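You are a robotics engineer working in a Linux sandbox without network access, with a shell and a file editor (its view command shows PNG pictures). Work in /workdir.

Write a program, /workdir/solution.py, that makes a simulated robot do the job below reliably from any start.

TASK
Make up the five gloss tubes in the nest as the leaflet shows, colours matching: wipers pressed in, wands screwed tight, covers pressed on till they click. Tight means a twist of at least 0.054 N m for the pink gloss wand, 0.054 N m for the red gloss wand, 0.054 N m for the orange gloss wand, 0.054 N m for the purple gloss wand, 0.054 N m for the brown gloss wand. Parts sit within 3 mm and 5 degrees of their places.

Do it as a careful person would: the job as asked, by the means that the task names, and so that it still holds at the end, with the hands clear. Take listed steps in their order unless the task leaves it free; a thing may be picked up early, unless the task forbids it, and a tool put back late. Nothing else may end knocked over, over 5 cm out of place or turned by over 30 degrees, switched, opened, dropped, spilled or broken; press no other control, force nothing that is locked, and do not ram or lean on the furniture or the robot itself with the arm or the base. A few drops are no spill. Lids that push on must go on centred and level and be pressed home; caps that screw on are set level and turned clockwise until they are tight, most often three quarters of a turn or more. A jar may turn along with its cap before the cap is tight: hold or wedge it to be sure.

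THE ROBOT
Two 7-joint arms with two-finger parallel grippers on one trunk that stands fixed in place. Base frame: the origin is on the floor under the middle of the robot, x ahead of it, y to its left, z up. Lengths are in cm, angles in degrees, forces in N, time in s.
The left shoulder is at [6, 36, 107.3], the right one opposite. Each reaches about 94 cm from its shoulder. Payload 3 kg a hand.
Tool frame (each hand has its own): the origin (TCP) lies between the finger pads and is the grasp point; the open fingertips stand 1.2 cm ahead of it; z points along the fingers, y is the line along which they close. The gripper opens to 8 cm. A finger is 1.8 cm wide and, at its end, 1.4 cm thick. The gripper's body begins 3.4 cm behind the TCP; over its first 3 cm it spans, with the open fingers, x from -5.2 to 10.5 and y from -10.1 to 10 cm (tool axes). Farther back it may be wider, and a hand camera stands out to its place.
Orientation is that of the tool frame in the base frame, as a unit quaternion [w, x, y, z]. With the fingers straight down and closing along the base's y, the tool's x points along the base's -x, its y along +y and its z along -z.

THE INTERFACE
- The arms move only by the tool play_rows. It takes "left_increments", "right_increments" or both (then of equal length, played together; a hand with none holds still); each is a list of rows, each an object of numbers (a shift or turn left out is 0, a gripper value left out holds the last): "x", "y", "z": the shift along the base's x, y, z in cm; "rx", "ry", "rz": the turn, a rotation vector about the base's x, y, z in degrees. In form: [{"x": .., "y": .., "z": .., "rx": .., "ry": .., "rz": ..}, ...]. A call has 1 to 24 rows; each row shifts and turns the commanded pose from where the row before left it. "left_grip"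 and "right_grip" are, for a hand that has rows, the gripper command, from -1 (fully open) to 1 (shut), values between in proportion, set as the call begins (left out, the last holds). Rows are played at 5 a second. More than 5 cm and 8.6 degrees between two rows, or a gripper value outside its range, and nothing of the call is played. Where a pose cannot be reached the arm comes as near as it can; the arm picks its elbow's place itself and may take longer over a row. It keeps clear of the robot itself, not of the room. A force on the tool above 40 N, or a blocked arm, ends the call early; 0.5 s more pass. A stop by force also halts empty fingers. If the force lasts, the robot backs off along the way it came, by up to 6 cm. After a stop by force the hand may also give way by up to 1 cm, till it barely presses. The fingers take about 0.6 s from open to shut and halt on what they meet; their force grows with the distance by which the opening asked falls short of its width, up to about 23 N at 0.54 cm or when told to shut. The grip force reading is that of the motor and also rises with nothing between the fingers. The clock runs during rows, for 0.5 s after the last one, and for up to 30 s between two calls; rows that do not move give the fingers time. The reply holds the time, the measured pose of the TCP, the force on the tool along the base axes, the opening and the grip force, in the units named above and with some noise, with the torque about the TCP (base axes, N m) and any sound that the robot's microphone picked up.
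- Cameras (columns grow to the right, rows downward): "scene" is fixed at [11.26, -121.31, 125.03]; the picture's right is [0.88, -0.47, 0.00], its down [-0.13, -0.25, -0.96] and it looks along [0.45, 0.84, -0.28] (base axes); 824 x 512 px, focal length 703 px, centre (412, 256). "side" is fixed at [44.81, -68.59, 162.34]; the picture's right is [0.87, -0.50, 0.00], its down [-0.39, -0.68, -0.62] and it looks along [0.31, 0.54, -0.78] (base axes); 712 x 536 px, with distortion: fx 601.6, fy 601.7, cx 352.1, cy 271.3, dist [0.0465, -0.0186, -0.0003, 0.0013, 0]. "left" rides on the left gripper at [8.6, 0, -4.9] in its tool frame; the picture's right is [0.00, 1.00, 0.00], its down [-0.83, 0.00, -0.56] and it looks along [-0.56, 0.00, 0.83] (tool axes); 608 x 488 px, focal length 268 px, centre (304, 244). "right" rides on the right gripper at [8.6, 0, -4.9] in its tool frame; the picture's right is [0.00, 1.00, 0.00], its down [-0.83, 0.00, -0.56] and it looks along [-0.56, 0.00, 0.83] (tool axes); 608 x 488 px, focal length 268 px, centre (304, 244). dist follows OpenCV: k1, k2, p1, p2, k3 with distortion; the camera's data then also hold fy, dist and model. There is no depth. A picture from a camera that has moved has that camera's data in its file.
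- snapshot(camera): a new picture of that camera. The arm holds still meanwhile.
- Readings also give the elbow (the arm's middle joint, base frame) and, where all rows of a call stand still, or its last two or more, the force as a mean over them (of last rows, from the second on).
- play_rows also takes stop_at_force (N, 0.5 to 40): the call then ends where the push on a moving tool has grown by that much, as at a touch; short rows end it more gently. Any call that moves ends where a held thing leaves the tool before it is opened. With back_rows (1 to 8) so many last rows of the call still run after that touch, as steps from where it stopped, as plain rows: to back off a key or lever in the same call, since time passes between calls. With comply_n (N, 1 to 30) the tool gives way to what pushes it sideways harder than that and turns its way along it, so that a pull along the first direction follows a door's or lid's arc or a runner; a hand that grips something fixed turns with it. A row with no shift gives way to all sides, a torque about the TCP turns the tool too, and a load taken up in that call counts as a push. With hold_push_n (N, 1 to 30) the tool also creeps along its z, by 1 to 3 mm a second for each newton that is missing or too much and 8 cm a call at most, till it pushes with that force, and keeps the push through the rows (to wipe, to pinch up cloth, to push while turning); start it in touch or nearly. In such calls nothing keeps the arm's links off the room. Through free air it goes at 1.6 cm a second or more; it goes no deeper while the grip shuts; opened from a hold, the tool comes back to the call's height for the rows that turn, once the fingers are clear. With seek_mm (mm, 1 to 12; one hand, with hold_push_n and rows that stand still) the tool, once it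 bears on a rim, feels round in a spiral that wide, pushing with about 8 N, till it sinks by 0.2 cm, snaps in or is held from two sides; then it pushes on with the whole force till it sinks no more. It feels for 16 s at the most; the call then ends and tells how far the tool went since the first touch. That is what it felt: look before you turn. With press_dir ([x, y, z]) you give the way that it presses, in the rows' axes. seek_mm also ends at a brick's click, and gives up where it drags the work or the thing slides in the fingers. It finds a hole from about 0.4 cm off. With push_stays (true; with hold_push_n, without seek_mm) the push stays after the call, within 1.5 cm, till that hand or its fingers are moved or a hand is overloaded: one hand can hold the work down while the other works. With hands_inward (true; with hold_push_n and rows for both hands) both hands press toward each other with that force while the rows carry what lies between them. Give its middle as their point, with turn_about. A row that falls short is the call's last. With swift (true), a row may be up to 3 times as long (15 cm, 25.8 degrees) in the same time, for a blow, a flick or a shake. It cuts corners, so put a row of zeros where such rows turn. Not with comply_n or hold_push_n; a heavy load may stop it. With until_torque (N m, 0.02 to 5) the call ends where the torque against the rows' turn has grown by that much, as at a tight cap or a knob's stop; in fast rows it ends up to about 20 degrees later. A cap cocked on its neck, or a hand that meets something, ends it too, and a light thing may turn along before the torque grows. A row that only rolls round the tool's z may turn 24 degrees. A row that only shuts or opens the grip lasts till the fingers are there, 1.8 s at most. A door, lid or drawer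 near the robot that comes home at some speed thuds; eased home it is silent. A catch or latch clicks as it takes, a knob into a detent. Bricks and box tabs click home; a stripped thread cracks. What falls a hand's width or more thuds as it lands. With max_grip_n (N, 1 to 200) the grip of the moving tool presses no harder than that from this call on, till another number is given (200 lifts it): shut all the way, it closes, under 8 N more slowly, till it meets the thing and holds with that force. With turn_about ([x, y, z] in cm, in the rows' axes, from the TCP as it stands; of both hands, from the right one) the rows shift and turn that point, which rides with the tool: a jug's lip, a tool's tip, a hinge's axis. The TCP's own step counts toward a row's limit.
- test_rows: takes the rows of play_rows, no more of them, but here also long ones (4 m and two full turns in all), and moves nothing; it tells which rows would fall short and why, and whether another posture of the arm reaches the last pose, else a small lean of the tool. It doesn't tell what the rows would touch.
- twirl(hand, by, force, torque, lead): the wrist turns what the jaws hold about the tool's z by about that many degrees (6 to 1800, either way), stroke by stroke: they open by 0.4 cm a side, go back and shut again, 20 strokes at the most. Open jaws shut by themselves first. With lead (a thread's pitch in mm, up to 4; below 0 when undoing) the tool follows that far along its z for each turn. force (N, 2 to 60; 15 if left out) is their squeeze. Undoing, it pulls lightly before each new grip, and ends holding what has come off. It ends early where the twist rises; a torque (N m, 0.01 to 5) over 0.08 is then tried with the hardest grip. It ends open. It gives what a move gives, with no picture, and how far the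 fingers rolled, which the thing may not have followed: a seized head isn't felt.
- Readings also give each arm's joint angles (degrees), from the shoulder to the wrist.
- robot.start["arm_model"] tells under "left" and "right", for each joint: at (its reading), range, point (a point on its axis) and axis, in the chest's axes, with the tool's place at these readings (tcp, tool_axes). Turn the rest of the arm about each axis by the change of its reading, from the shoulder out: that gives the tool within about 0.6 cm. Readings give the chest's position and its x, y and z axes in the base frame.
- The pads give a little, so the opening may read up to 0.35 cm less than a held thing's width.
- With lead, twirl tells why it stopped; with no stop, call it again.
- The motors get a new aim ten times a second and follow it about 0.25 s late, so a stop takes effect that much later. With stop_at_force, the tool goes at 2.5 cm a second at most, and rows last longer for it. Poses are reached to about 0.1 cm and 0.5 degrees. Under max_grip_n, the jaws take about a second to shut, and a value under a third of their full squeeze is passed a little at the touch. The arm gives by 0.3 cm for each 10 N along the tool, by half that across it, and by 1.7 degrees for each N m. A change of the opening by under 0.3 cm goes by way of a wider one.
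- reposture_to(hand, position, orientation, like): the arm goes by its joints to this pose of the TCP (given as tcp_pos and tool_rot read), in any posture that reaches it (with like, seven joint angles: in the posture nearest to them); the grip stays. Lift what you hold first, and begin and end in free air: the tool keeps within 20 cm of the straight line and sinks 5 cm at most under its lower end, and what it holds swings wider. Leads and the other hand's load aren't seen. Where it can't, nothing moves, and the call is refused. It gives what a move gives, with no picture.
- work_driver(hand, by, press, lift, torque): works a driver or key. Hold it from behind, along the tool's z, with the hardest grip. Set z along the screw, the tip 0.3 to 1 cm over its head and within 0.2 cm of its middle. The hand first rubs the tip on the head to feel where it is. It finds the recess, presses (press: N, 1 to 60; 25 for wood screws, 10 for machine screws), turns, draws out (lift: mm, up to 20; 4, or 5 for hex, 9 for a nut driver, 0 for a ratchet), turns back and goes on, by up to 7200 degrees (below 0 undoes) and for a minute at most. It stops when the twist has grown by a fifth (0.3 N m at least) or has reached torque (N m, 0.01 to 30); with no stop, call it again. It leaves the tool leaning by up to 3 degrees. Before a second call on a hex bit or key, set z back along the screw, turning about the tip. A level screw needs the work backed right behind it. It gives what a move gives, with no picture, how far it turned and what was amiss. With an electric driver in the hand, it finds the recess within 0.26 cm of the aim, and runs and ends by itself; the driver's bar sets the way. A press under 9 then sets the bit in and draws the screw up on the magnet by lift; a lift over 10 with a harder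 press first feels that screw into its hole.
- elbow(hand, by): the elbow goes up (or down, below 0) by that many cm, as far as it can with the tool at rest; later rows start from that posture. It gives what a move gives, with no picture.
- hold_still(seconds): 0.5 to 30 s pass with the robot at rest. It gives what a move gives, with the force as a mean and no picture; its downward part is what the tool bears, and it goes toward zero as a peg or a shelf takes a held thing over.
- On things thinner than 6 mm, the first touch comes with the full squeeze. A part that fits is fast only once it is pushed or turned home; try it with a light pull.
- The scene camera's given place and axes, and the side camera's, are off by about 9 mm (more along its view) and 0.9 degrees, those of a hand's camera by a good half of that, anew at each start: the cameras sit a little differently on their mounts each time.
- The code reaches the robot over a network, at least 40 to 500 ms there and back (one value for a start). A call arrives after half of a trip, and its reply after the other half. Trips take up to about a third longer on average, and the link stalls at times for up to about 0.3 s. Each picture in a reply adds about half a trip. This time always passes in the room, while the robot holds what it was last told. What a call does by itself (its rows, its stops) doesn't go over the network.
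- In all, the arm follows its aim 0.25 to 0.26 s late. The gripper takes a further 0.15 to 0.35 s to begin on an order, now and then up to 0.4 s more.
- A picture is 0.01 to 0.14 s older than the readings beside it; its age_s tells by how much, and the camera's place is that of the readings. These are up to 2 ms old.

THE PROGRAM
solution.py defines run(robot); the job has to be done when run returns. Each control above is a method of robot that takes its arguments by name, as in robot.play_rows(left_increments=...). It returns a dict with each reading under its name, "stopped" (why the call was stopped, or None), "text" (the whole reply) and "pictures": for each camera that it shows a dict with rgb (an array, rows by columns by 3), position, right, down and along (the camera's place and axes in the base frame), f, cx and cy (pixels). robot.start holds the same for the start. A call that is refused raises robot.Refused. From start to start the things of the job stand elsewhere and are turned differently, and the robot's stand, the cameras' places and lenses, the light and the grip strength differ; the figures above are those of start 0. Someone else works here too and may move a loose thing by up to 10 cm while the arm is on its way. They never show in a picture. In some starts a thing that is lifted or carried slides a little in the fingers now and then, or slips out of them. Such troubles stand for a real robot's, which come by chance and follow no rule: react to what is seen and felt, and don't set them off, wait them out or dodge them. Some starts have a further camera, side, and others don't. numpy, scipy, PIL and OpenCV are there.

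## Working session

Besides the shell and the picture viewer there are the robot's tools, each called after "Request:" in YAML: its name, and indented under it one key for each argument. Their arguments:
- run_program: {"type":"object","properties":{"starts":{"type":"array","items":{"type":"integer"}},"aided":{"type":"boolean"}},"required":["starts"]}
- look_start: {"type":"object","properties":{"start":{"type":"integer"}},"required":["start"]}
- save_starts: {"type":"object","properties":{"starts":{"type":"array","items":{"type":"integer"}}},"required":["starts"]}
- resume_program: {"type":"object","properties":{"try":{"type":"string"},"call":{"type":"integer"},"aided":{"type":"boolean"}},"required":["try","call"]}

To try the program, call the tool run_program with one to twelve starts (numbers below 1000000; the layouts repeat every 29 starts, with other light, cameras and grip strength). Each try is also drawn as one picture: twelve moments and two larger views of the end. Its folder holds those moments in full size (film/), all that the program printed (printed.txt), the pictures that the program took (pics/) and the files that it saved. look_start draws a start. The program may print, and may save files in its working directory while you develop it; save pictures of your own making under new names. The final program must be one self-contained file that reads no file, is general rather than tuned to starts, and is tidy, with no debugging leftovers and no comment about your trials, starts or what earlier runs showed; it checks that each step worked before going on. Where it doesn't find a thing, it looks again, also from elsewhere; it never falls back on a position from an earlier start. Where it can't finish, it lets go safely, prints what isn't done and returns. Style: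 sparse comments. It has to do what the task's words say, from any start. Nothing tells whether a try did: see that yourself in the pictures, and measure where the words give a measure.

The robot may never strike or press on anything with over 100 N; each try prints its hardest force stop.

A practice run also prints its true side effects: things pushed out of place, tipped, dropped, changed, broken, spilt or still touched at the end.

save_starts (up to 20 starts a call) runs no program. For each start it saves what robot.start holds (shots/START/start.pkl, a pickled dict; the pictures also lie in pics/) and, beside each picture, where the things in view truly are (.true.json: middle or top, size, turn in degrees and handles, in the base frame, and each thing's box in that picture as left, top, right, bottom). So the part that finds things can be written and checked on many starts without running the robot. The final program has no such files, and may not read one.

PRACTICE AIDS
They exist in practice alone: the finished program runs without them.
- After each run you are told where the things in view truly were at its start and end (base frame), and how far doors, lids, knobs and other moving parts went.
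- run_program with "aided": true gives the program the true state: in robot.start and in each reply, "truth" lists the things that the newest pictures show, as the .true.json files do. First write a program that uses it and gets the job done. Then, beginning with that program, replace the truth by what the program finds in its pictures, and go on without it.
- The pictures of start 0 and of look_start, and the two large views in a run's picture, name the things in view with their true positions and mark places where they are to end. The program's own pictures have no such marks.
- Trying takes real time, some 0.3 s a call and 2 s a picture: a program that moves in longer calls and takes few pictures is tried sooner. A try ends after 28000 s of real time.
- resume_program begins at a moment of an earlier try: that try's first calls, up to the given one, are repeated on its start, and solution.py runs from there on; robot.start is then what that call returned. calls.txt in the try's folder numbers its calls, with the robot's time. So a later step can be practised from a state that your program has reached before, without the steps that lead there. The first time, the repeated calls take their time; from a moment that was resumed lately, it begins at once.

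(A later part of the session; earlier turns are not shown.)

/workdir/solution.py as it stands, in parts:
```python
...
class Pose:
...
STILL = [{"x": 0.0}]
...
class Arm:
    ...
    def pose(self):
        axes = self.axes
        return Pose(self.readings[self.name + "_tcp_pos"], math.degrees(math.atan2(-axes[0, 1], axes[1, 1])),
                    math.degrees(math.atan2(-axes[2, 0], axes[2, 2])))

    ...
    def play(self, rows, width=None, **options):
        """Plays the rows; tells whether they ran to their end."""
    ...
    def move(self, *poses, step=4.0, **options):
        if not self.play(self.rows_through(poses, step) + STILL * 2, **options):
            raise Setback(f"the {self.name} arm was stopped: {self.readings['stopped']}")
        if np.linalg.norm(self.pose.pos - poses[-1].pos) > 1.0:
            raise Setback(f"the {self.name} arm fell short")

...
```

View /workdir/view/a.png

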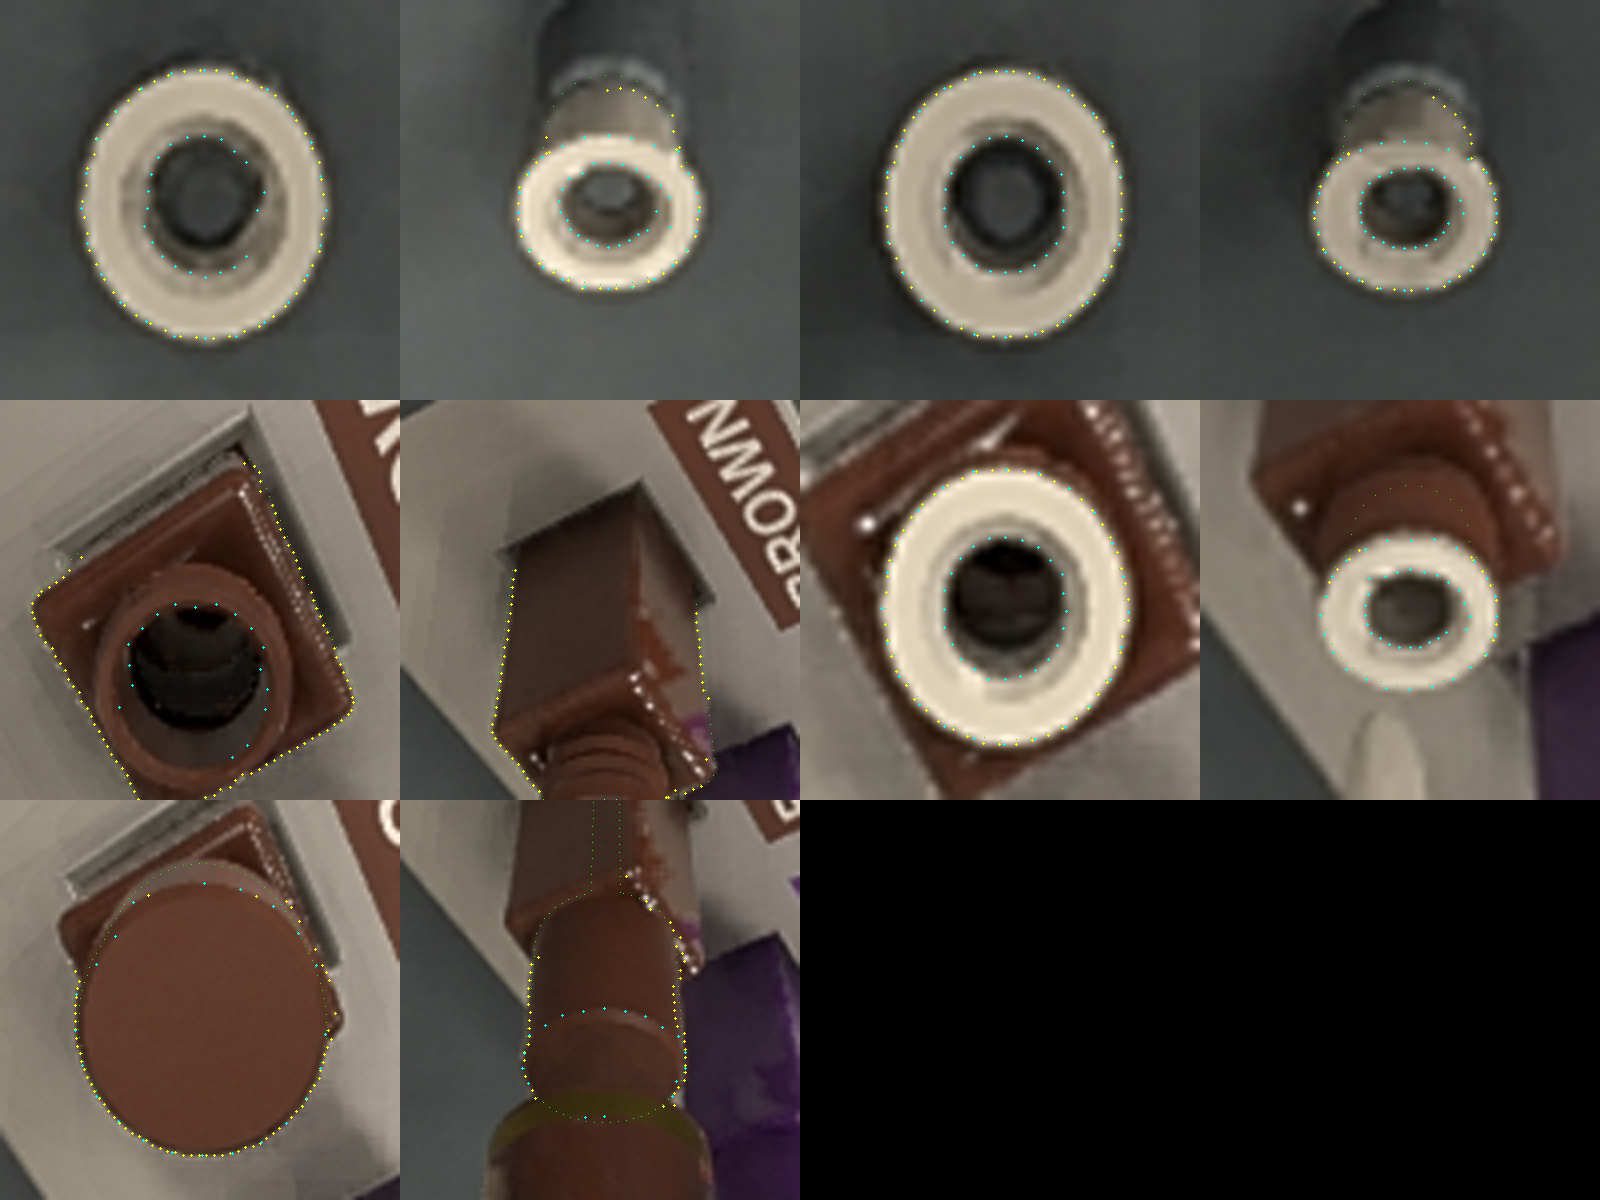

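```bash
cd /workdir && cat > dev/lash_tail.py <<'E'

def run(robot):
    np.set_printoptions(precision=0,suppress=True)
    readings = dict(robot.start)
    arms = [Arm(robot, n, readings) for n in ("left", "right")]
    a=arms[0]
    arms[1].move(arms[1].rest)
    goal=Pose((62.5,-6,92),-90,0)
    a.move(goal); cmd=a.pose.pos.copy(); f=open('o.txt','w')
    def step(d,n=1,**k):
        nonlocal cmd
        a.play([dict(zip('xyz',map(float,d)))]*n+STILL,**k); cmd=cmd+np.array(d)*n
        return ','.join(f'{x:.0f}' for x in (a.pose.pos-cmd)*100)
    for ax in range(3):
        for s in (1,-1,1):
            print('xyz'[ax],s,*[step(np.eye(3)[ax]*.04*s) for i in range(6)],file=f)
    print('updown',*[step((0,0,s*.1),8) for s in (1,-1,1,-1,-1,-1,1,1,1,-1,-1)],file=f)
    print('updown guarded',*[step((0,0,s*.1),8,stop_at_force=4) for s in (1,-1,1,-1,-1,-1)],file=f)
    print('tiny',*[step((s*.002,0,0)) for s in (1,-1,1,-1,1,1)],file=f)
    print('zero',*[step((0,0,0)) for s in range(3)],file=f)
    print('down',*[step((0,0,-.1)) for s in range(14)],file=f)
    f.close()
E
cat src/*.py dev/lash_tail.py > solution.py; for r in 18 6 21; do grep -o "inhand.*" runs/013_start$r/trace.txt | tr -d '[]' | awk '{m=($2^2+$3^2+$4^2)^.5; if(m>.4) print}' | head -3; done
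```

```text
(no output)
```

Request:
run_program:
  starts: [21]
  aided: true

```text
start 21: the program ran to its end; ended at 131 s after 96 calls; force stops 0; side effects: none; picture: runs/014_start21/film.png
truly, at the start (base frame, cm): pink gloss tube middle [69.2, 5.9, 79.6], turned 111.0 degrees; red gloss tube middle [42.4, 6.0, 78.7], turned 23.0 degrees; orange gloss tube middle [54.6, 14.1, 79.6], turned -19.0 degrees; purple gloss tube middle [51.1, 9.1, 79.6], turned 79.0 degrees; brown gloss tube middle [75.3, 22.5, 79.6], turned -129.0 degrees; wiper middle [50.5, 33.5, 77.7], turned 90.0 degrees; pink gloss wand middle [65.5, -17.5, 80.2], turned 90.0 degrees; pink cover middle [74.3, -35.5, 76.7], turned -22.0 degrees; wiper middle [55.5, 33.5, 77.7], turned 90.0 degrees; red gloss wand middle [50.5, -17.5, 80.2], turned 90.0 degrees; red cover middle [46.0, -24.5, 77.6], turned -113.0 degrees; wiper middle [60.5, 33.5, 77.7], turned 90.0 degrees; orange gloss wand middle [70.5, -17.5, 80.2], turned 90.0 degrees; orange cover middle [85.1, -26.3, 76.7], turned 40.0 degrees; wiper middle [65.5, 33.5, 77.7], turned 90.0 degrees; purple gloss wand middle [55.5, -17.5, 80.2], turned 90.0 degrees
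truly, at the end (base frame, cm): pink gloss tube middle [69.2, 5.9, 79.6], turned 111.0 degrees; red gloss tube middle [42.4, 6.0, 78.7], turned 23.0 degrees; orange gloss tube middle [54.6, 14.1, 79.6], turned -19.0 degrees; purple gloss tube middle [51.1, 9.1, 79.6], turned 79.0 degrees; brown gloss tube middle [75.3, 22.5, 79.6], turned -129.0 degrees; wiper middle [50.5, 33.5, 77.7], turned 90.0 degrees; pink gloss wand middle [65.5, -17.5, 80.2], turned 90.0 degrees; pink cover middle [74.3, -35.5, 76.7], turned -22.0 degrees; wiper middle [55.5, 33.5, 77.7], turned 90.0 degrees; red gloss wand middle [50.5, -17.5, 80.2], turned 90.0 degrees; red cover middle [46.0, -24.5, 77.6], turned -113.0 degrees; wiper middle [60.5, 33.5, 77.7], turned 90.0 degrees; orange gloss wand middle [70.5, -17.5, 80.2], turned 90.0 degrees; orange cover middle [85.1, -26.3, 76.7], turned 40.0 degrees; wiper middle [65.5, 33.5, 77.7], turned 90.0 degrees; purple gloss wand middle [55.5, -17.5, 80.2], turned 90.0 degrees
```

```bash
cd /workdir && cat runs/014_start21/o.txt
```

```text
x 1 0,-8,-4 1,5,-3 -3,4,-3 -6,1,6 -1,9,7 -5,9,8
x -1 -2,8,8 -4,6,0 -2,17,-2 -7,10,-3 -3,10,-3 -3,16,-1
x 1 -8,16,-3 -12,16,-2 -12,10,-2 -16,10,-1 -7,3,-4 -11,3,-3
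y 1 -2,7,-4 -6,12,-2 -7,7,-2 -11,13,-4 -12,7,4 -13,13,-2
y -1 -11,6,5 -10,10,6 -10,14,6 -7,11,5 0,6,7 -10,5,6
y 1 -10,2,6 -10,-3,6 -10,-7,6 -6,4,6 0,12,-6 0,7,-5
z 1 -10,5,2 -10,5,-3 -9,4,2 -9,3,-3 -9,3,-7 -9,3,3
z -1 -9,3,6 -10,5,-2 -18,1,3 -18,2,6 -9,7,-3 -9,7,2
z 1 -9,6,-3 -12,5,5 -12,5,-0 -11,15,1 -8,11,2 -8,10,-0
updown -7,1,3 -4,11,3 -2,7,-3 -2,5,-6 -12,15,-10 -9,11,4 -7,-4,3 -6,14,-0 -11,21,-7 -5,11,3 -11,1,4
updown guarded -15,7,-0 -10,3,-1 -2,14,-11 -11,9,2 -14,2,4 -9,2,-6
tiny -9,2,-4 -9,2,-5 -9,2,-5 -9,2,-5 -9,2,-5 -9,2,-5
zero -9,2,-5 -9,2,-5 -9,2,-5
down -9,2,5 -10,4,4 -15,12,1 -15,12,11 -14,13,12 -14,13,12 -21,2,9 -20,3,7 -16,1,5 -17,1,6 -5,5,5 -16,2,-0 -17,0,-2 -15,0,-1
```

```bash
cd /workdir && ls && ls src dev runs && wc -l src/*.py && cat src/10_basics.py src/15_parts.py
```

```text
dev
pics
runs
shots
solution.py
src
start0
view
dev:
ba0.py
ba1.py
base.py
cal0.pkl
col.pkl
lash_tail.py
mont.py
off.py
reach_tail.py
survey_tail.py
t_cal.py
t_cal2.py
t_cal3.py
t_col.py
t_cov.py
t_find.py
t_id.py
t_id2.py
t_mask.py
t_plan.py
t_reach.py
t_shape.py
t_wire.py
tail.py
tools_show.py
tr.py
truth.py
wire.py
wire_model.py

runs:
003_start0
004_start0
005_start0
006_start0
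007_start0
008_start0
009_start0
010_start0
011_start0
011_start1
011_start10
011_start13
011_start15
011_start18
011_start20
011_start21
011_start25
011_start26
011_start6
011_start9
012_start0
013_start18
013_start21
013_start6
014_start21

src:
10_basics.py
15_parts.py
20_arm.py
30_board.py
40_find.py
50_plan.py
60_cell.py
70_job.py
  130 src/10_basics.py
   62 src/15_parts.py
  234 src/20_arm.py
  105 src/30_board.py
  192 src/40_find.py
   72 src/50_plan.py
  140 src/60_cell.py
  222 src/70_job.py
 1157 total
"""Makes up five lip gloss tubes in the nest: tubes, wipers, wands, covers.

Lengths are in cm and angles in degrees. Parts and tools share one kind of pose:
a position, a yaw about the vertical and a lean about the level y axis that results.
"""
import functools
import itertools
import math
from dataclasses import dataclass, replace

import cv2
import numpy as np
from scipy import ndimage
from scipy.optimize import least_squares, linear_sum_assignment
from scipy.spatial.transform import Rotation

UP = np.array([0.0, 0.0, 1.0])
FINGERS_DOWN = np.diag([-1.0, 1.0, -1.0])


# ---------------------------------------------------------------- geometry

def wrap(angle, period=360.0):
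    return (angle + period / 2) % period - period / 2


def unit(v):
    return v / (np.linalg.norm(v, axis=-1, keepdims=True) + 1e-12)


def ramp(values, zero, one):
    return np.clip((values - zero) / (one - zero), 0, 1)


def turn_matrix(vector):
    return Rotation.from_rotvec(vector, degrees=True).as_matrix()


class Pose:
    def __init__(self, pos, yaw=0.0, lean=0.0):
        self.pos, self.yaw, self.lean = np.array(pos, float), float(yaw), float(lean)
        cy, sy = math.cos(math.radians(yaw)), math.sin(math.radians(yaw))
        cl, sl = math.cos(math.radians(lean)), math.sin(math.radians(lean))
        self.axes = np.array([[cy * cl, -sy, cy * sl], [sy * cl, cy, sy * sl], [-sl, 0.0, cl]])

    def out(self, points):
        return np.asarray(points, float) @ self.axes.T + self.pos

    def into(self, points):
        return (np.asarray(points, float) - self.pos) @ self.axes

    def shifted(self, by):
        return Pose(self.pos + by, self.yaw, self.lean)

    def raised(self, by):
        return self.shifted(by * UP)

    def at_height(self, z):
        return self.raised(z - self.pos[2])

    def carrying(self, held):
        return Pose(self.out(held.pos), self.yaw, self.lean + held.lean)

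    def carrier(self, held):
        """The tool's pose that puts a thing, held so, at this pose."""
        return Pose(Pose(self.pos, self.yaw, self.lean - held.lean).out(-held.pos), self.yaw, wrap(self.lean - held.lean))

    @property
    def plumb(self):
        return abs(self.axes[2, 2]) > 0.999


class Box:
    def __init__(self, pose, low, high):
        low, high = np.array(low, float), np.array(high, float)
        self.pose = Pose(pose.out((low + high) / 2), pose.yaw, pose.lean)
        self.half = np.abs(high - low) / 2

    def corners(self, grow=0.0):
        signs = np.array(list(itertools.product((-1, 1), repeat=3)))
        return self.pose.out(signs * (self.half + grow))

    def distance(self, points):
        over = np.abs(self.pose.into(points)) - self.half
        return np.linalg.norm(np.maximum(over, 0), axis=-1) + np.minimum(over.max(-1), 0)

    def skin(self, spacing):
        ticks = [np.linspace(-h, h, math.ceil(2 * h / spacing) + 1) for h in self.half]
        grid = np.stack(np.meshgrid(*ticks), -1).reshape(-1, 3)
        return self.pose.out(grid[(np.abs(grid) > self.half - 1e-6).any(1)])

    def hides(self, eye, points):
        start = self.pose.into(eye)
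        way = self.pose.into(points) - start + 1e-9
        first, second = (-self.half - start) / way, (self.half - start) / way
        enter, leave = np.minimum(first, second).max(-1), np.maximum(first, second).min(-1)
        return (enter < leave) & (enter < 0.995) & (leave > 0)


ORIGIN = Pose((0, 0, 0))


# ---------------------------------------------------------------- the workstation
# Board frame: from the middle of the board's top, x toward the leaflet.

BOARD_HEIGHT_GUESS = 76.0
BOARD_TINT = (0.33, 0.41, 0.51)
BOARD = ((-16, -35, -0.9), (16, 35, 0))
BENCH = ((-20.5, -53, -30), (55, 100, -0.9))
NEST = ((-1.5, -13.5, 0), (5.5, 13.5, 3.3))
WAND_RACK = ((-12.8, -23.1, 0), (12.8, -19.9, 6))
TUBE_RACK = ((-12.5, 19.7, 0), (12.5, 23.3, 1.6))
BIN = ((28.5, -50, -0.9), (55, -27.5, 17))
PRESS = [((8, 42.5, -0.9), (30, 46.5, 1.5)), ((8.5, 50, -0.9), (40, 100, 14))]
PEGS = [((x - r, y - r, 0), (x + r, y + r, top)) for x in (-10, -5, 0, 5, 10)
        for y, r, top in ((29.5, 0.55, 1.2), (-30, 0.8, 0.3))]
POCKETS = [(2.0, y, 0.8) for y in (10, 5, 0, -5, -10)]
WIPER_PINS = [(x, 29.5, 1.2) for x in (-10, -5, 0, 5, 10)]
NEST_LABELS = [((-1.35, y - 2.1, 3.3), (0.19, y + 2.1, 3.3)) for _, y, _ in POCKETS]
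BOARD_LABELS = [((-15.27, y - 2.76, 0), (-13.75, y + 2.76, 0.1)) for y in (29.5, 21.5, -21.5, -30)]
SEARCH = ((-21, -53, -0.5), (34, 53, 10))


def supports(board):
    return [Box(board, *shape) for shape in (BENCH, BOARD, NEST, WAND_RACK, TUBE_RACK)]


def furniture(board):
    leaflet = Box(Pose(board.out((19.3, 0, -0.9)), board.yaw, 30), (0, -17, -3), (15, 26.5, 33))
    return supports(board) + [leaflet, Box(board, *BIN)]


# ---------------------------------------------------------------- the parts
# A part's frame has its origin at the end that goes down, and z along its axis.

def prism(ring, low, high):
    return np.array([(x, y, z) for z in (low, high) for x, y in ring])


def cylinder(radius, low, high):
    return prism([(radius * math.cos(a), radius * math.sin(a)) for a in np.arange(24) * math.pi / 12], low, high)


def square_bar(half, bevel, low, high):
    corner = ((half, half - bevel), (half - bevel, half))
    return prism([(sx * x, sy * y) for sx in (-1, 1) for sy in (-1, 1) for x, y in corner], low, high)


@dataclass(eq=False)
class Kind:
    name: str
    solids: list  # convex; the first is the one that is gripped
    rims: tuple  # radii of the circles on its top
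    width: float
    length: float
    grip: float  # height of the point that is gripped
    pad: float  # how far ahead of the TCP that point lies
    mouth: float  # its origin's height over the pocket's floor as it enters
    seat: float  # and when set on

    @property
    def middle(self):
        return self.solids[0].mean(0)


TUBE = Kind("tube", [square_bar(1.0, 0.1, 0, 6.2), cylinder(0.68, 6.2, 7.4)], (0.5,), 2.0, 7.4, 4.9, 0.0, 2.5, 0.0)
WIPER = Kind("wiper", [cylinder(0.65, 1.0, 1.15), cylinder(0.47, 0, 1.0)], (0.65, 0.35), 1.3, 1.15, 1.08, 1.0, 7.4, 6.55)
WAND = Kind("wand", [cylinder(0.9, 5.5, 7.6), cylinder(0.2, 1.4, 5.5)], (0.87,), 1.8, 7.6, 6.6, 0.45, 7.55, 1.3)
COVER = Kind("cover", [cylinder(1.08, 0, 3.4)], (1.05,), 2.15, 3.4, 2.1, 0.2, 8.3, 6.2)

# In the order of the nest's labels: hue, its spread, and least saturation in linear light.
COLOURS = {"pink": (-20, 12, 0.36), "red": (0, 7, 0.45), "orange": (16, 9, 0.6),
           "purple": (-98, 25, 0.36), "brown": (14, 11, 0.26)}


@dataclass(eq=False)
class Part:
    kind: Kind
    colour: str
    pose: Pose = None  # None while its place is not known
    slot: int = None  # the pocket that it has been set into
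    fast: bool = False

    def __str__(self):
        return f"{self.colour} {self.kind.name}"

    @property
    def middle(self):
        return self.pose.out(self.kind.middle)

    def boxes(self, grow=0.0):
        return [Box(self.pose, solid.min(0) - grow, solid.max(0) + grow) for solid in self.kind.solids]
```

```bash
cd /workdir && cat src/20_arm.py src/30_board.py
```

```text
# ---------------------------------------------------------------- pictures

class View:
    """A hand camera's picture; mount is the correction to the camera's stated place."""

    def __init__(self, picture, arm):
        self.arm, self.tool, self.opening = arm, arm.pose, arm.opening
        self.light = (picture["rgb"].astype(np.float32) / 255) ** 2.2
        self.size = np.array(self.light.shape[1::-1])
        self.focal = picture["f"]
        self.centre = np.array([picture["cx"], picture["cy"]]) - 0.5
        self.stated_eye = np.array(picture["position"], float)
        self.stated_axes = np.array([picture[k] for k in ("right", "down", "along")], float).T
        self.masks = {}
        self.set_mount(arm.mount)

    def set_mount(self, mount):
        self.eye = self.stated_eye + self.stated_axes @ mount[:3]
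        self.axes = self.stated_axes @ turn_matrix(mount[3:])

    def project(self, points):
        local = (points - self.eye) @ self.axes
        return local[..., :2] / np.maximum(local[..., 2:], 0.3) * self.focal + self.centre

    def shows(self, points, blockers=(), margin=3):
        pixels = self.project(points)
        seen = ((pixels > margin) & (pixels < self.size - 1 - margin)).all(-1)
        seen &= (points - self.eye) @ self.axes[:, 2] > 2
        for box in finger_boxes(self.tool, self.opening, 0.12) + list(blockers):
            seen[seen] = ~box.hides(self.eye, points[seen])
        return seen

    def sample(self, pixels, image=None):
        grid = np.atleast_3d(pixels[None] if pixels.ndim == 2 else pixels).astype(np.float32)
        image = self.light if image is None else image
        values = cv2.remap(image, grid, None, cv2.INTER_LINEAR, borderMode=cv2.BORDER_REPLICATE)
        return values[0] if pixels.ndim == 2 else values

    def profiles(self, pixels, normals, reach, image=None):
        """The values along each normal, with their offsets in pixels."""
        offsets = np.arange(-reach - 2, reach + 2.01, 0.25)
        return offsets, self.sample(pixels[:, None] + offsets[:, None] * normals[:, None], image)

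    def hsv(self):
        balanced = cv2.GaussianBlur(self.light, (3, 3), 0.6) / self.arm.white + 0.004
        return cv2.cvtColor(balanced.astype(np.float32), cv2.COLOR_RGB2HSV)

    def hsv_at(self, points):
        columns, rows = np.clip(np.round(self.project(points)), 0, self.size - 1).astype(int).T
        return self.hsv[rows, columns].T

    def mask(self, colour):
        """How much each pixel looks like the colour, from 0 to 1."""
        if colour not in self.masks:
            hue, saturation, value = cv2.split(self.hsv)
            if colour == "white":
                self.masks[colour] = ramp(saturation, 0.3, 0.15) * ramp(value, 0.25, 0.8)
            else:
                middle, spread, least = COLOURS[colour]
                self.masks[colour] = ramp(np.abs(wrap(hue - middle)) / spread, 1.3, 0.8) * ramp(saturation - least, -0.1, 0.1)
        return self.masks[colour]


def slope(profiles):
    return ndimage.gaussian_filter1d(profiles, 2.4, axis=1, order=1, mode="nearest") * 4


def peaks(offsets, strength, preference=1.0):
    """Offset and height of the best local maximum in each row."""
    crest = np.zeros(strength.shape, bool)
    crest[:, 8:-8] = ((strength >= np.roll(strength, 1, 1)) & (strength > np.roll(strength, -1, 1)))[:, 8:-8]
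    rows = np.arange(len(strength))
    best = np.clip(np.argmax(strength * crest * preference, 1), 1, len(offsets) - 2)
    before, at, after = (strength[rows, best + k] for k in (-1, 0, 1))
    fine = np.clip((before - after) / (2 * (before - 2 * at + after) - 1e-12), -1, 1)
    return offsets[best] + 0.25 * fine, at * crest[rows, best], best


# ---------------------------------------------------------------- the arms
# A tool's pose has z from the fingertips to the wrist and the camera on its -x side.

HAND = [((-2.0, -10.2, 3.4), (2.0, 10.2, 11)), ((-3.3, -4, 7), (3.3, 4, 11)), ((2, -1.6, 4.5), (5.3, 1.6, 8.5)),
        ((-10.5, -1.6, 4.4), (-6.5, 1.6, 8.2)), ((-6.5, -1, 6), (-2, 1, 9))]
WRIST = ((-6, -9, 11), (6, 9, 27))
STILL = [{"x": 0.0}]
JAW_GAP = 0.9


class Setback(Exception):
    """A step did not work; it may be tried again."""


def finger_boxes(tool, opening, grow=0.0):
    boxes = []
    for side in (-1, 1):
        for half, inner, outer, low, high in ((0.9, 0.0, 1.45, -1.2, 1.2), (1.05, 0.6, 2.6, 1.2, 3.8)):
            boxes.append(Box(tool, (-half - grow, side * (opening / 2 + inner - grow), low - grow),
                             (half + grow, side * (opening / 2 + outer + grow), high + grow)))
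    return boxes


@functools.lru_cache(maxsize=None)
def hand_skin(opening):
    """Points on the hand in its own frame, and the room to leave around each."""
    groups = [(box.skin(0.5), 0.1) for box in finger_boxes(ORIGIN, opening)]
    groups += [(Box(ORIGIN, *shape).skin(1.1), 0.6) for shape in HAND] + [(Box(ORIGIN, *WRIST).skin(3), 1.5)]
    return np.concatenate([skin for skin, _ in groups]), np.concatenate([[room] * len(skin) for skin, room in groups])


def crowding(tool, opening, obstacles):
    """Zero for a hand in the open, infinite for one that would touch."""
    skin, room = hand_skin(opening)
    points, total = tool.out(skin), 0.0
    for box in obstacles:
        near = np.flatnonzero(np.abs(points[:, 2] - box.pose.pos[2]) < np.abs(box.pose.axes[2]) @ box.half + 2.7)
        if len(near) and box.distance(tool.pos) < 32:
            gap = (box.distance(points[near]) - room[near]).min()
            if gap < 0:
                return math.inf
            total += max(0.0, 1.2 - gap) ** 2
    return total


class Arm:
    def __init__(self, robot, name, readings):
        self.robot, self.name, self.readings = robot, name, readings
        self.side = 1 if name == "left" else -1
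        self.shoulder = np.add(readings["chest position"], readings["arm_model"][name]["point"][0])
        self.rest = Pose(self.shoulder + (32, 14 * self.side, 3), -20 * self.side)
        self.posture = list(readings[name + "_joint angles"])
        self.mount, self.white = np.zeros(6), np.ones(3)
        self.load = self.held = None
        self.heard = ""

    def call(self, control, **arguments):
        try:
            reply = getattr(self.robot, control)(**arguments)
        except self.robot.Refused as refusal:
            raise Setback(f"{control} was refused: {refusal}") from refusal
        self.readings.update(reply)
        self.heard += " ".join(line for line in reply["text"].splitlines() if line.startswith("heard"))
        return reply

    @property
    def opening(self):
        return self.readings[self.name + "_opening"]

    @property
    def axes(self):
        w, x, y, z = self.readings[self.name + "_tool_rot"]
        return Rotation.from_quat([x, y, z, w]).as_matrix() @ FINGERS_DOWN

    @property
    def pose(self):
        axes = self.axes
        return Pose(self.readings[self.name + "_tcp_pos"], math.degrees(math.atan2(-axes[0, 1], axes[1, 1])),
                    math.degrees(math.atan2(-axes[2, 0], axes[2, 2])))

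    def easy_yaw(self, pose):
        """The yaw that would put the last joint in the middle of its range."""
        dx, dy, _ = pose.out(10 * UP) - self.shoulder
        return math.degrees(math.atan2(dy, dx)) - 45 * self.side

    def strain(self, pose):
        """Zero for an easy pose, infinite for one out of reach."""
        flange, axis = pose.out(20.7 * UP) - self.shoulder, pose.axes[:, 2]
        stretch = np.linalg.norm(flange - 8.8 * unit(flange - axis * (flange @ axis)))
        twist = abs(wrap(pose.yaw - self.easy_yaw(pose)))
        if not 24 < stretch < 70.6 or twist > 152:
            return math.inf
        return float(2 * ramp(stretch, 65, 70.6) ** 2 + ramp(stretch, 34, 24) + twist / 500 + ramp(twist, 115, 152)
                     + 2 * ramp(-unit(flange) @ axis, 0.8, 1.0))

    def between(self, start, goal, step=4.0, turn=8.0):
        """Poses up to the goal, turning the way round that the wrist can follow."""
        first, last = (np.r_[pose.pos, self.easy_yaw(pose) + wrap(pose.yaw - self.easy_yaw(pose)), pose.lean]
                       for pose in (start, goal))
        way = last - first
        count = max(1, math.ceil(np.linalg.norm(way[:3]) / step), math.ceil(np.linalg.norm(way[3:]) / turn))
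        return [Pose(values[:3], *values[3:]) for values in np.linspace(first, last, count + 1)[1:]]

    def rows_through(self, poses, step=4.0, turn=8.0):
        rows, pos, axes = [], self.pose.pos, self.axes
        for start, goal in zip([self.pose, *poses], poses):
            for pose in self.between(start, goal, step, turn):
                swing = Rotation.from_matrix(pose.axes @ axes.T).as_rotvec(degrees=True)
                swing *= min(1.0, 1.06 * turn / (np.linalg.norm(swing) + 1e-9))
                rows.append(dict(zip(("x", "y", "z", "rx", "ry", "rz"), np.r_[pose.pos - pos, swing].tolist())))
                pos, axes = pose.pos, turn_matrix(swing) @ axes
        return rows

    def can_follow(self, poses):
        for scale in itertools.count(1):
            rows = self.rows_through(poses, 4.0 * scale, 8.0 * scale)
            if len(rows) <= 24:
                return "fall short" not in self.call("test_rows", **{self.name + "_increments": rows})["text"]

    def play(self, rows, width=None, **options):
        """Plays the rows; tells whether they ran to their end."""
        if width is not None:
            options[self.name + "_grip"] = float(1 - width / 4)
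        for first in range(0, len(rows), 24):
            options[self.name + "_increments"] = rows[first:first + 24]
            stopped = self.call("play_rows", **options)["stopped"]
            if self.load and self.opening < self.load.kind.width - 0.5:
                raise Setback("it left the fingers")
            if stopped:
                return False
        return True

    def move(self, *poses, step=4.0, **options):
        if not self.play(self.rows_through(poses, step) + STILL * 2, **options):
            raise Setback(f"the {self.name} arm was stopped: {self.readings['stopped']}")
        if np.linalg.norm(self.pose.pos - poses[-1].pos) > 1.0:
            raise Setback(f"the {self.name} arm fell short")

    def settle(self, goal, within=0.04):
        for _ in range(8):
            miss = goal.pos - self.pose.pos
            if np.linalg.norm(miss[:2]) < within and abs(miss[2]) < 2 * within:
                break
            self.play([{key: 0.7 * value for key, value in row.items()} for row in self.rows_through([goal])] + STILL)

    def feel(self, goal, force, step):
        """Goes toward the goal until a touch; tells whether there was one."""
        return not self.play(self.rows_through([goal], step) + STILL, stop_at_force=force)

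    def jaws(self, width, force=200):
        self.play(STILL * 6, width, max_grip_n=force)

    def look(self):
        return View(self.call("snapshot", camera=self.name)["pictures"][self.name], self)

# ---------------------------------------------------------------- finding the board

def guess_board(views):
    """Matches the dark board's outline on the light bench in a top-down mosaic."""
    cell = 0.5
    xs, ys = np.arange(5, 125, cell), np.arange(-85, 85, cell)
    ground = np.stack(np.broadcast_arrays(xs[:, None], ys[None, :], BOARD_HEIGHT_GUESS), -1)
    mosaic, count = np.zeros(ground.shape[:2], np.float32), np.zeros(ground.shape[:2], np.float32)
    for view in views:
        grey = (view.light.mean(2) ** (1 / 2.2) * 255).astype(np.uint8)
        bright = cv2.threshold(grey, 0, 2, cv2.THRESH_OTSU)[1].astype(np.float32) - 1
        seen = view.shows(ground)
        mosaic += view.sample(view.project(ground), bright) * seen
        count += seen
    mosaic /= np.maximum(count, 1)
    ticks = np.arange(-42, 42.1, cell)
    patch = np.stack(np.broadcast_arrays(ticks[:, None], ticks[None, :], 0.0), -1)
    best_score, best = 0.45, None
    for yaw in range(-44, 45, 2):
        outside = (np.abs(Pose((0, 0, 0), yaw).into(patch)[..., :2]) - BOARD[1][:2]).max(-1)
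        stencil = (np.sign(outside) * (np.abs(outside) < 3.2)).astype(np.float32)
        _, score, _, (j, i) = cv2.minMaxLoc(cv2.matchTemplate(mosaic, stencil / np.abs(stencil).sum(), cv2.TM_CCORR))
        if score > best_score:
            best_score, best = score, Pose((xs[i] + 42, ys[j] + 42, BOARD_HEIGHT_GUESS), yaw)
    return best


def board_edges():
    """Rows of: point, outward direction, sign of the step in brightness, whether it is a raised rim."""
    rows = []
    shapes = [(BOARD, 1.5, 1, True), (NEST, 0.8, -1, True)]
    shapes += [(label, 0.6, -1, False) for label in BOARD_LABELS]
    shapes += [(label, 0.6, 1, False) for label in NEST_LABELS]
    for (low, high), spacing, sign, rim in shapes:
        for axis, end in itertools.product((0, 1), (-1, 1)):
            if (low, high) in NEST_LABELS and (axis, end) == (0, -1):
                continue
            for along in np.arange(low[1 - axis] + 0.4, high[1 - axis] - 0.39, spacing):
                point, outward = np.array(high, float), np.zeros(3)
                point[axis], point[1 - axis], outward[axis] = (high if end > 0 else low)[axis], along, end
                rows.append(np.r_[point - 0.05 * rim * UP, outward, sign, rim])
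    return np.array(rows)


def measure_board_edges(view, board, edges, reach_cm):
    points, outward = board.out(edges[:, :3]), edges[:, 3:6] @ board.axes.T
    away = (unit(points - view.eye) * outward).sum(1)
    distance = np.linalg.norm(points - view.eye, axis=1)
    usable = view.shows(points, [Box(board, *NEST), Box(board, *WAND_RACK)], 8) & (distance < 50)
    usable &= (edges[:, 7] == 0) | (away > 0.0)
    if reach_cm > 0.3:
        usable &= edges[:, 7] == 1
    if usable.sum() < 5:
        return np.zeros((0, 3)), np.zeros((0, 2)), np.zeros((0, 2))
    edges, points, outward = edges[usable], points[usable], outward[usable]
    pixels = view.project(points)
    along = unit(view.project(points + 0.01 * np.cross(UP, outward)) - pixels)
    across = view.project(points + 0.01 * outward) - pixels
    normals = unit(across - along * (across * along).sum(1, keepdims=True))
    reach = np.maximum(reach_cm * view.focal / distance[usable], 1.5)
    offsets, colours = view.profiles(pixels, normals, math.ceil(reach.max()))
    grey = colours[..., 1]
    found, strength, index = peaks(offsets, slope(grey) * edges[:, 6:7], np.abs(offsets) <= reach[:, None])
    clear = strength > 0.12 * grey[np.arange(len(grey)), index]
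    return edges[clear, :3], (pixels + found[:, None] * normals)[clear], normals[clear]


def calibrate(views, board, reaches):
    """Fits the board's pose and the cameras' mounts to the board's edges; gives the pose and the misfit."""
    arms = list(dict.fromkeys(view.arm for view in views))
    edges = board_edges()

    def apply(values):
        for k, arm in enumerate(arms):
            arm.mount = values[4 + 6 * k:10 + 6 * k].copy()
        for view in views:
            view.set_mount(view.arm.mount)
        return Pose(values[:3], values[3])

    def misfit(values, measured):
        pose = apply(values)
        errors = [((view.project(pose.out(points)) - pixels) * normals).sum(1)
                  for view, (points, pixels, normals) in zip(views, measured)]
        return np.concatenate(errors + [0.5 * values[4:]])

    for reach in reaches:
        measured = [measure_board_edges(view, board, edges, reach) for view in views]
        start = np.concatenate([board.pos, [board.yaw]] + [arm.mount for arm in arms])
        fit = least_squares(misfit, start, args=(measured,), loss="cauchy", f_scale=2.5 * reach, max_nfev=12)
        board = apply(fit.x)
    return board, float(np.median(np.abs(fit.fun)))


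def nest_shift(views, board):
    """How far the nest lies from its expected place, as these pictures see it."""
    edges = board_edges()
    measured = [measure_board_edges(view, board, edges[edges[:, 2] > 1], 0.2) for view in views]

    def misfit(shift):
        errors = [((view.project(board.out(points) + (*shift, 0)) - pixels) * normals).sum(1)
                  for view, (points, pixels, normals) in zip(views, measured)]
        return np.concatenate(errors + [5 * shift])

    return np.r_[least_squares(misfit, np.zeros(2), loss="soft_l1", f_scale=0.4).x, 0]
```

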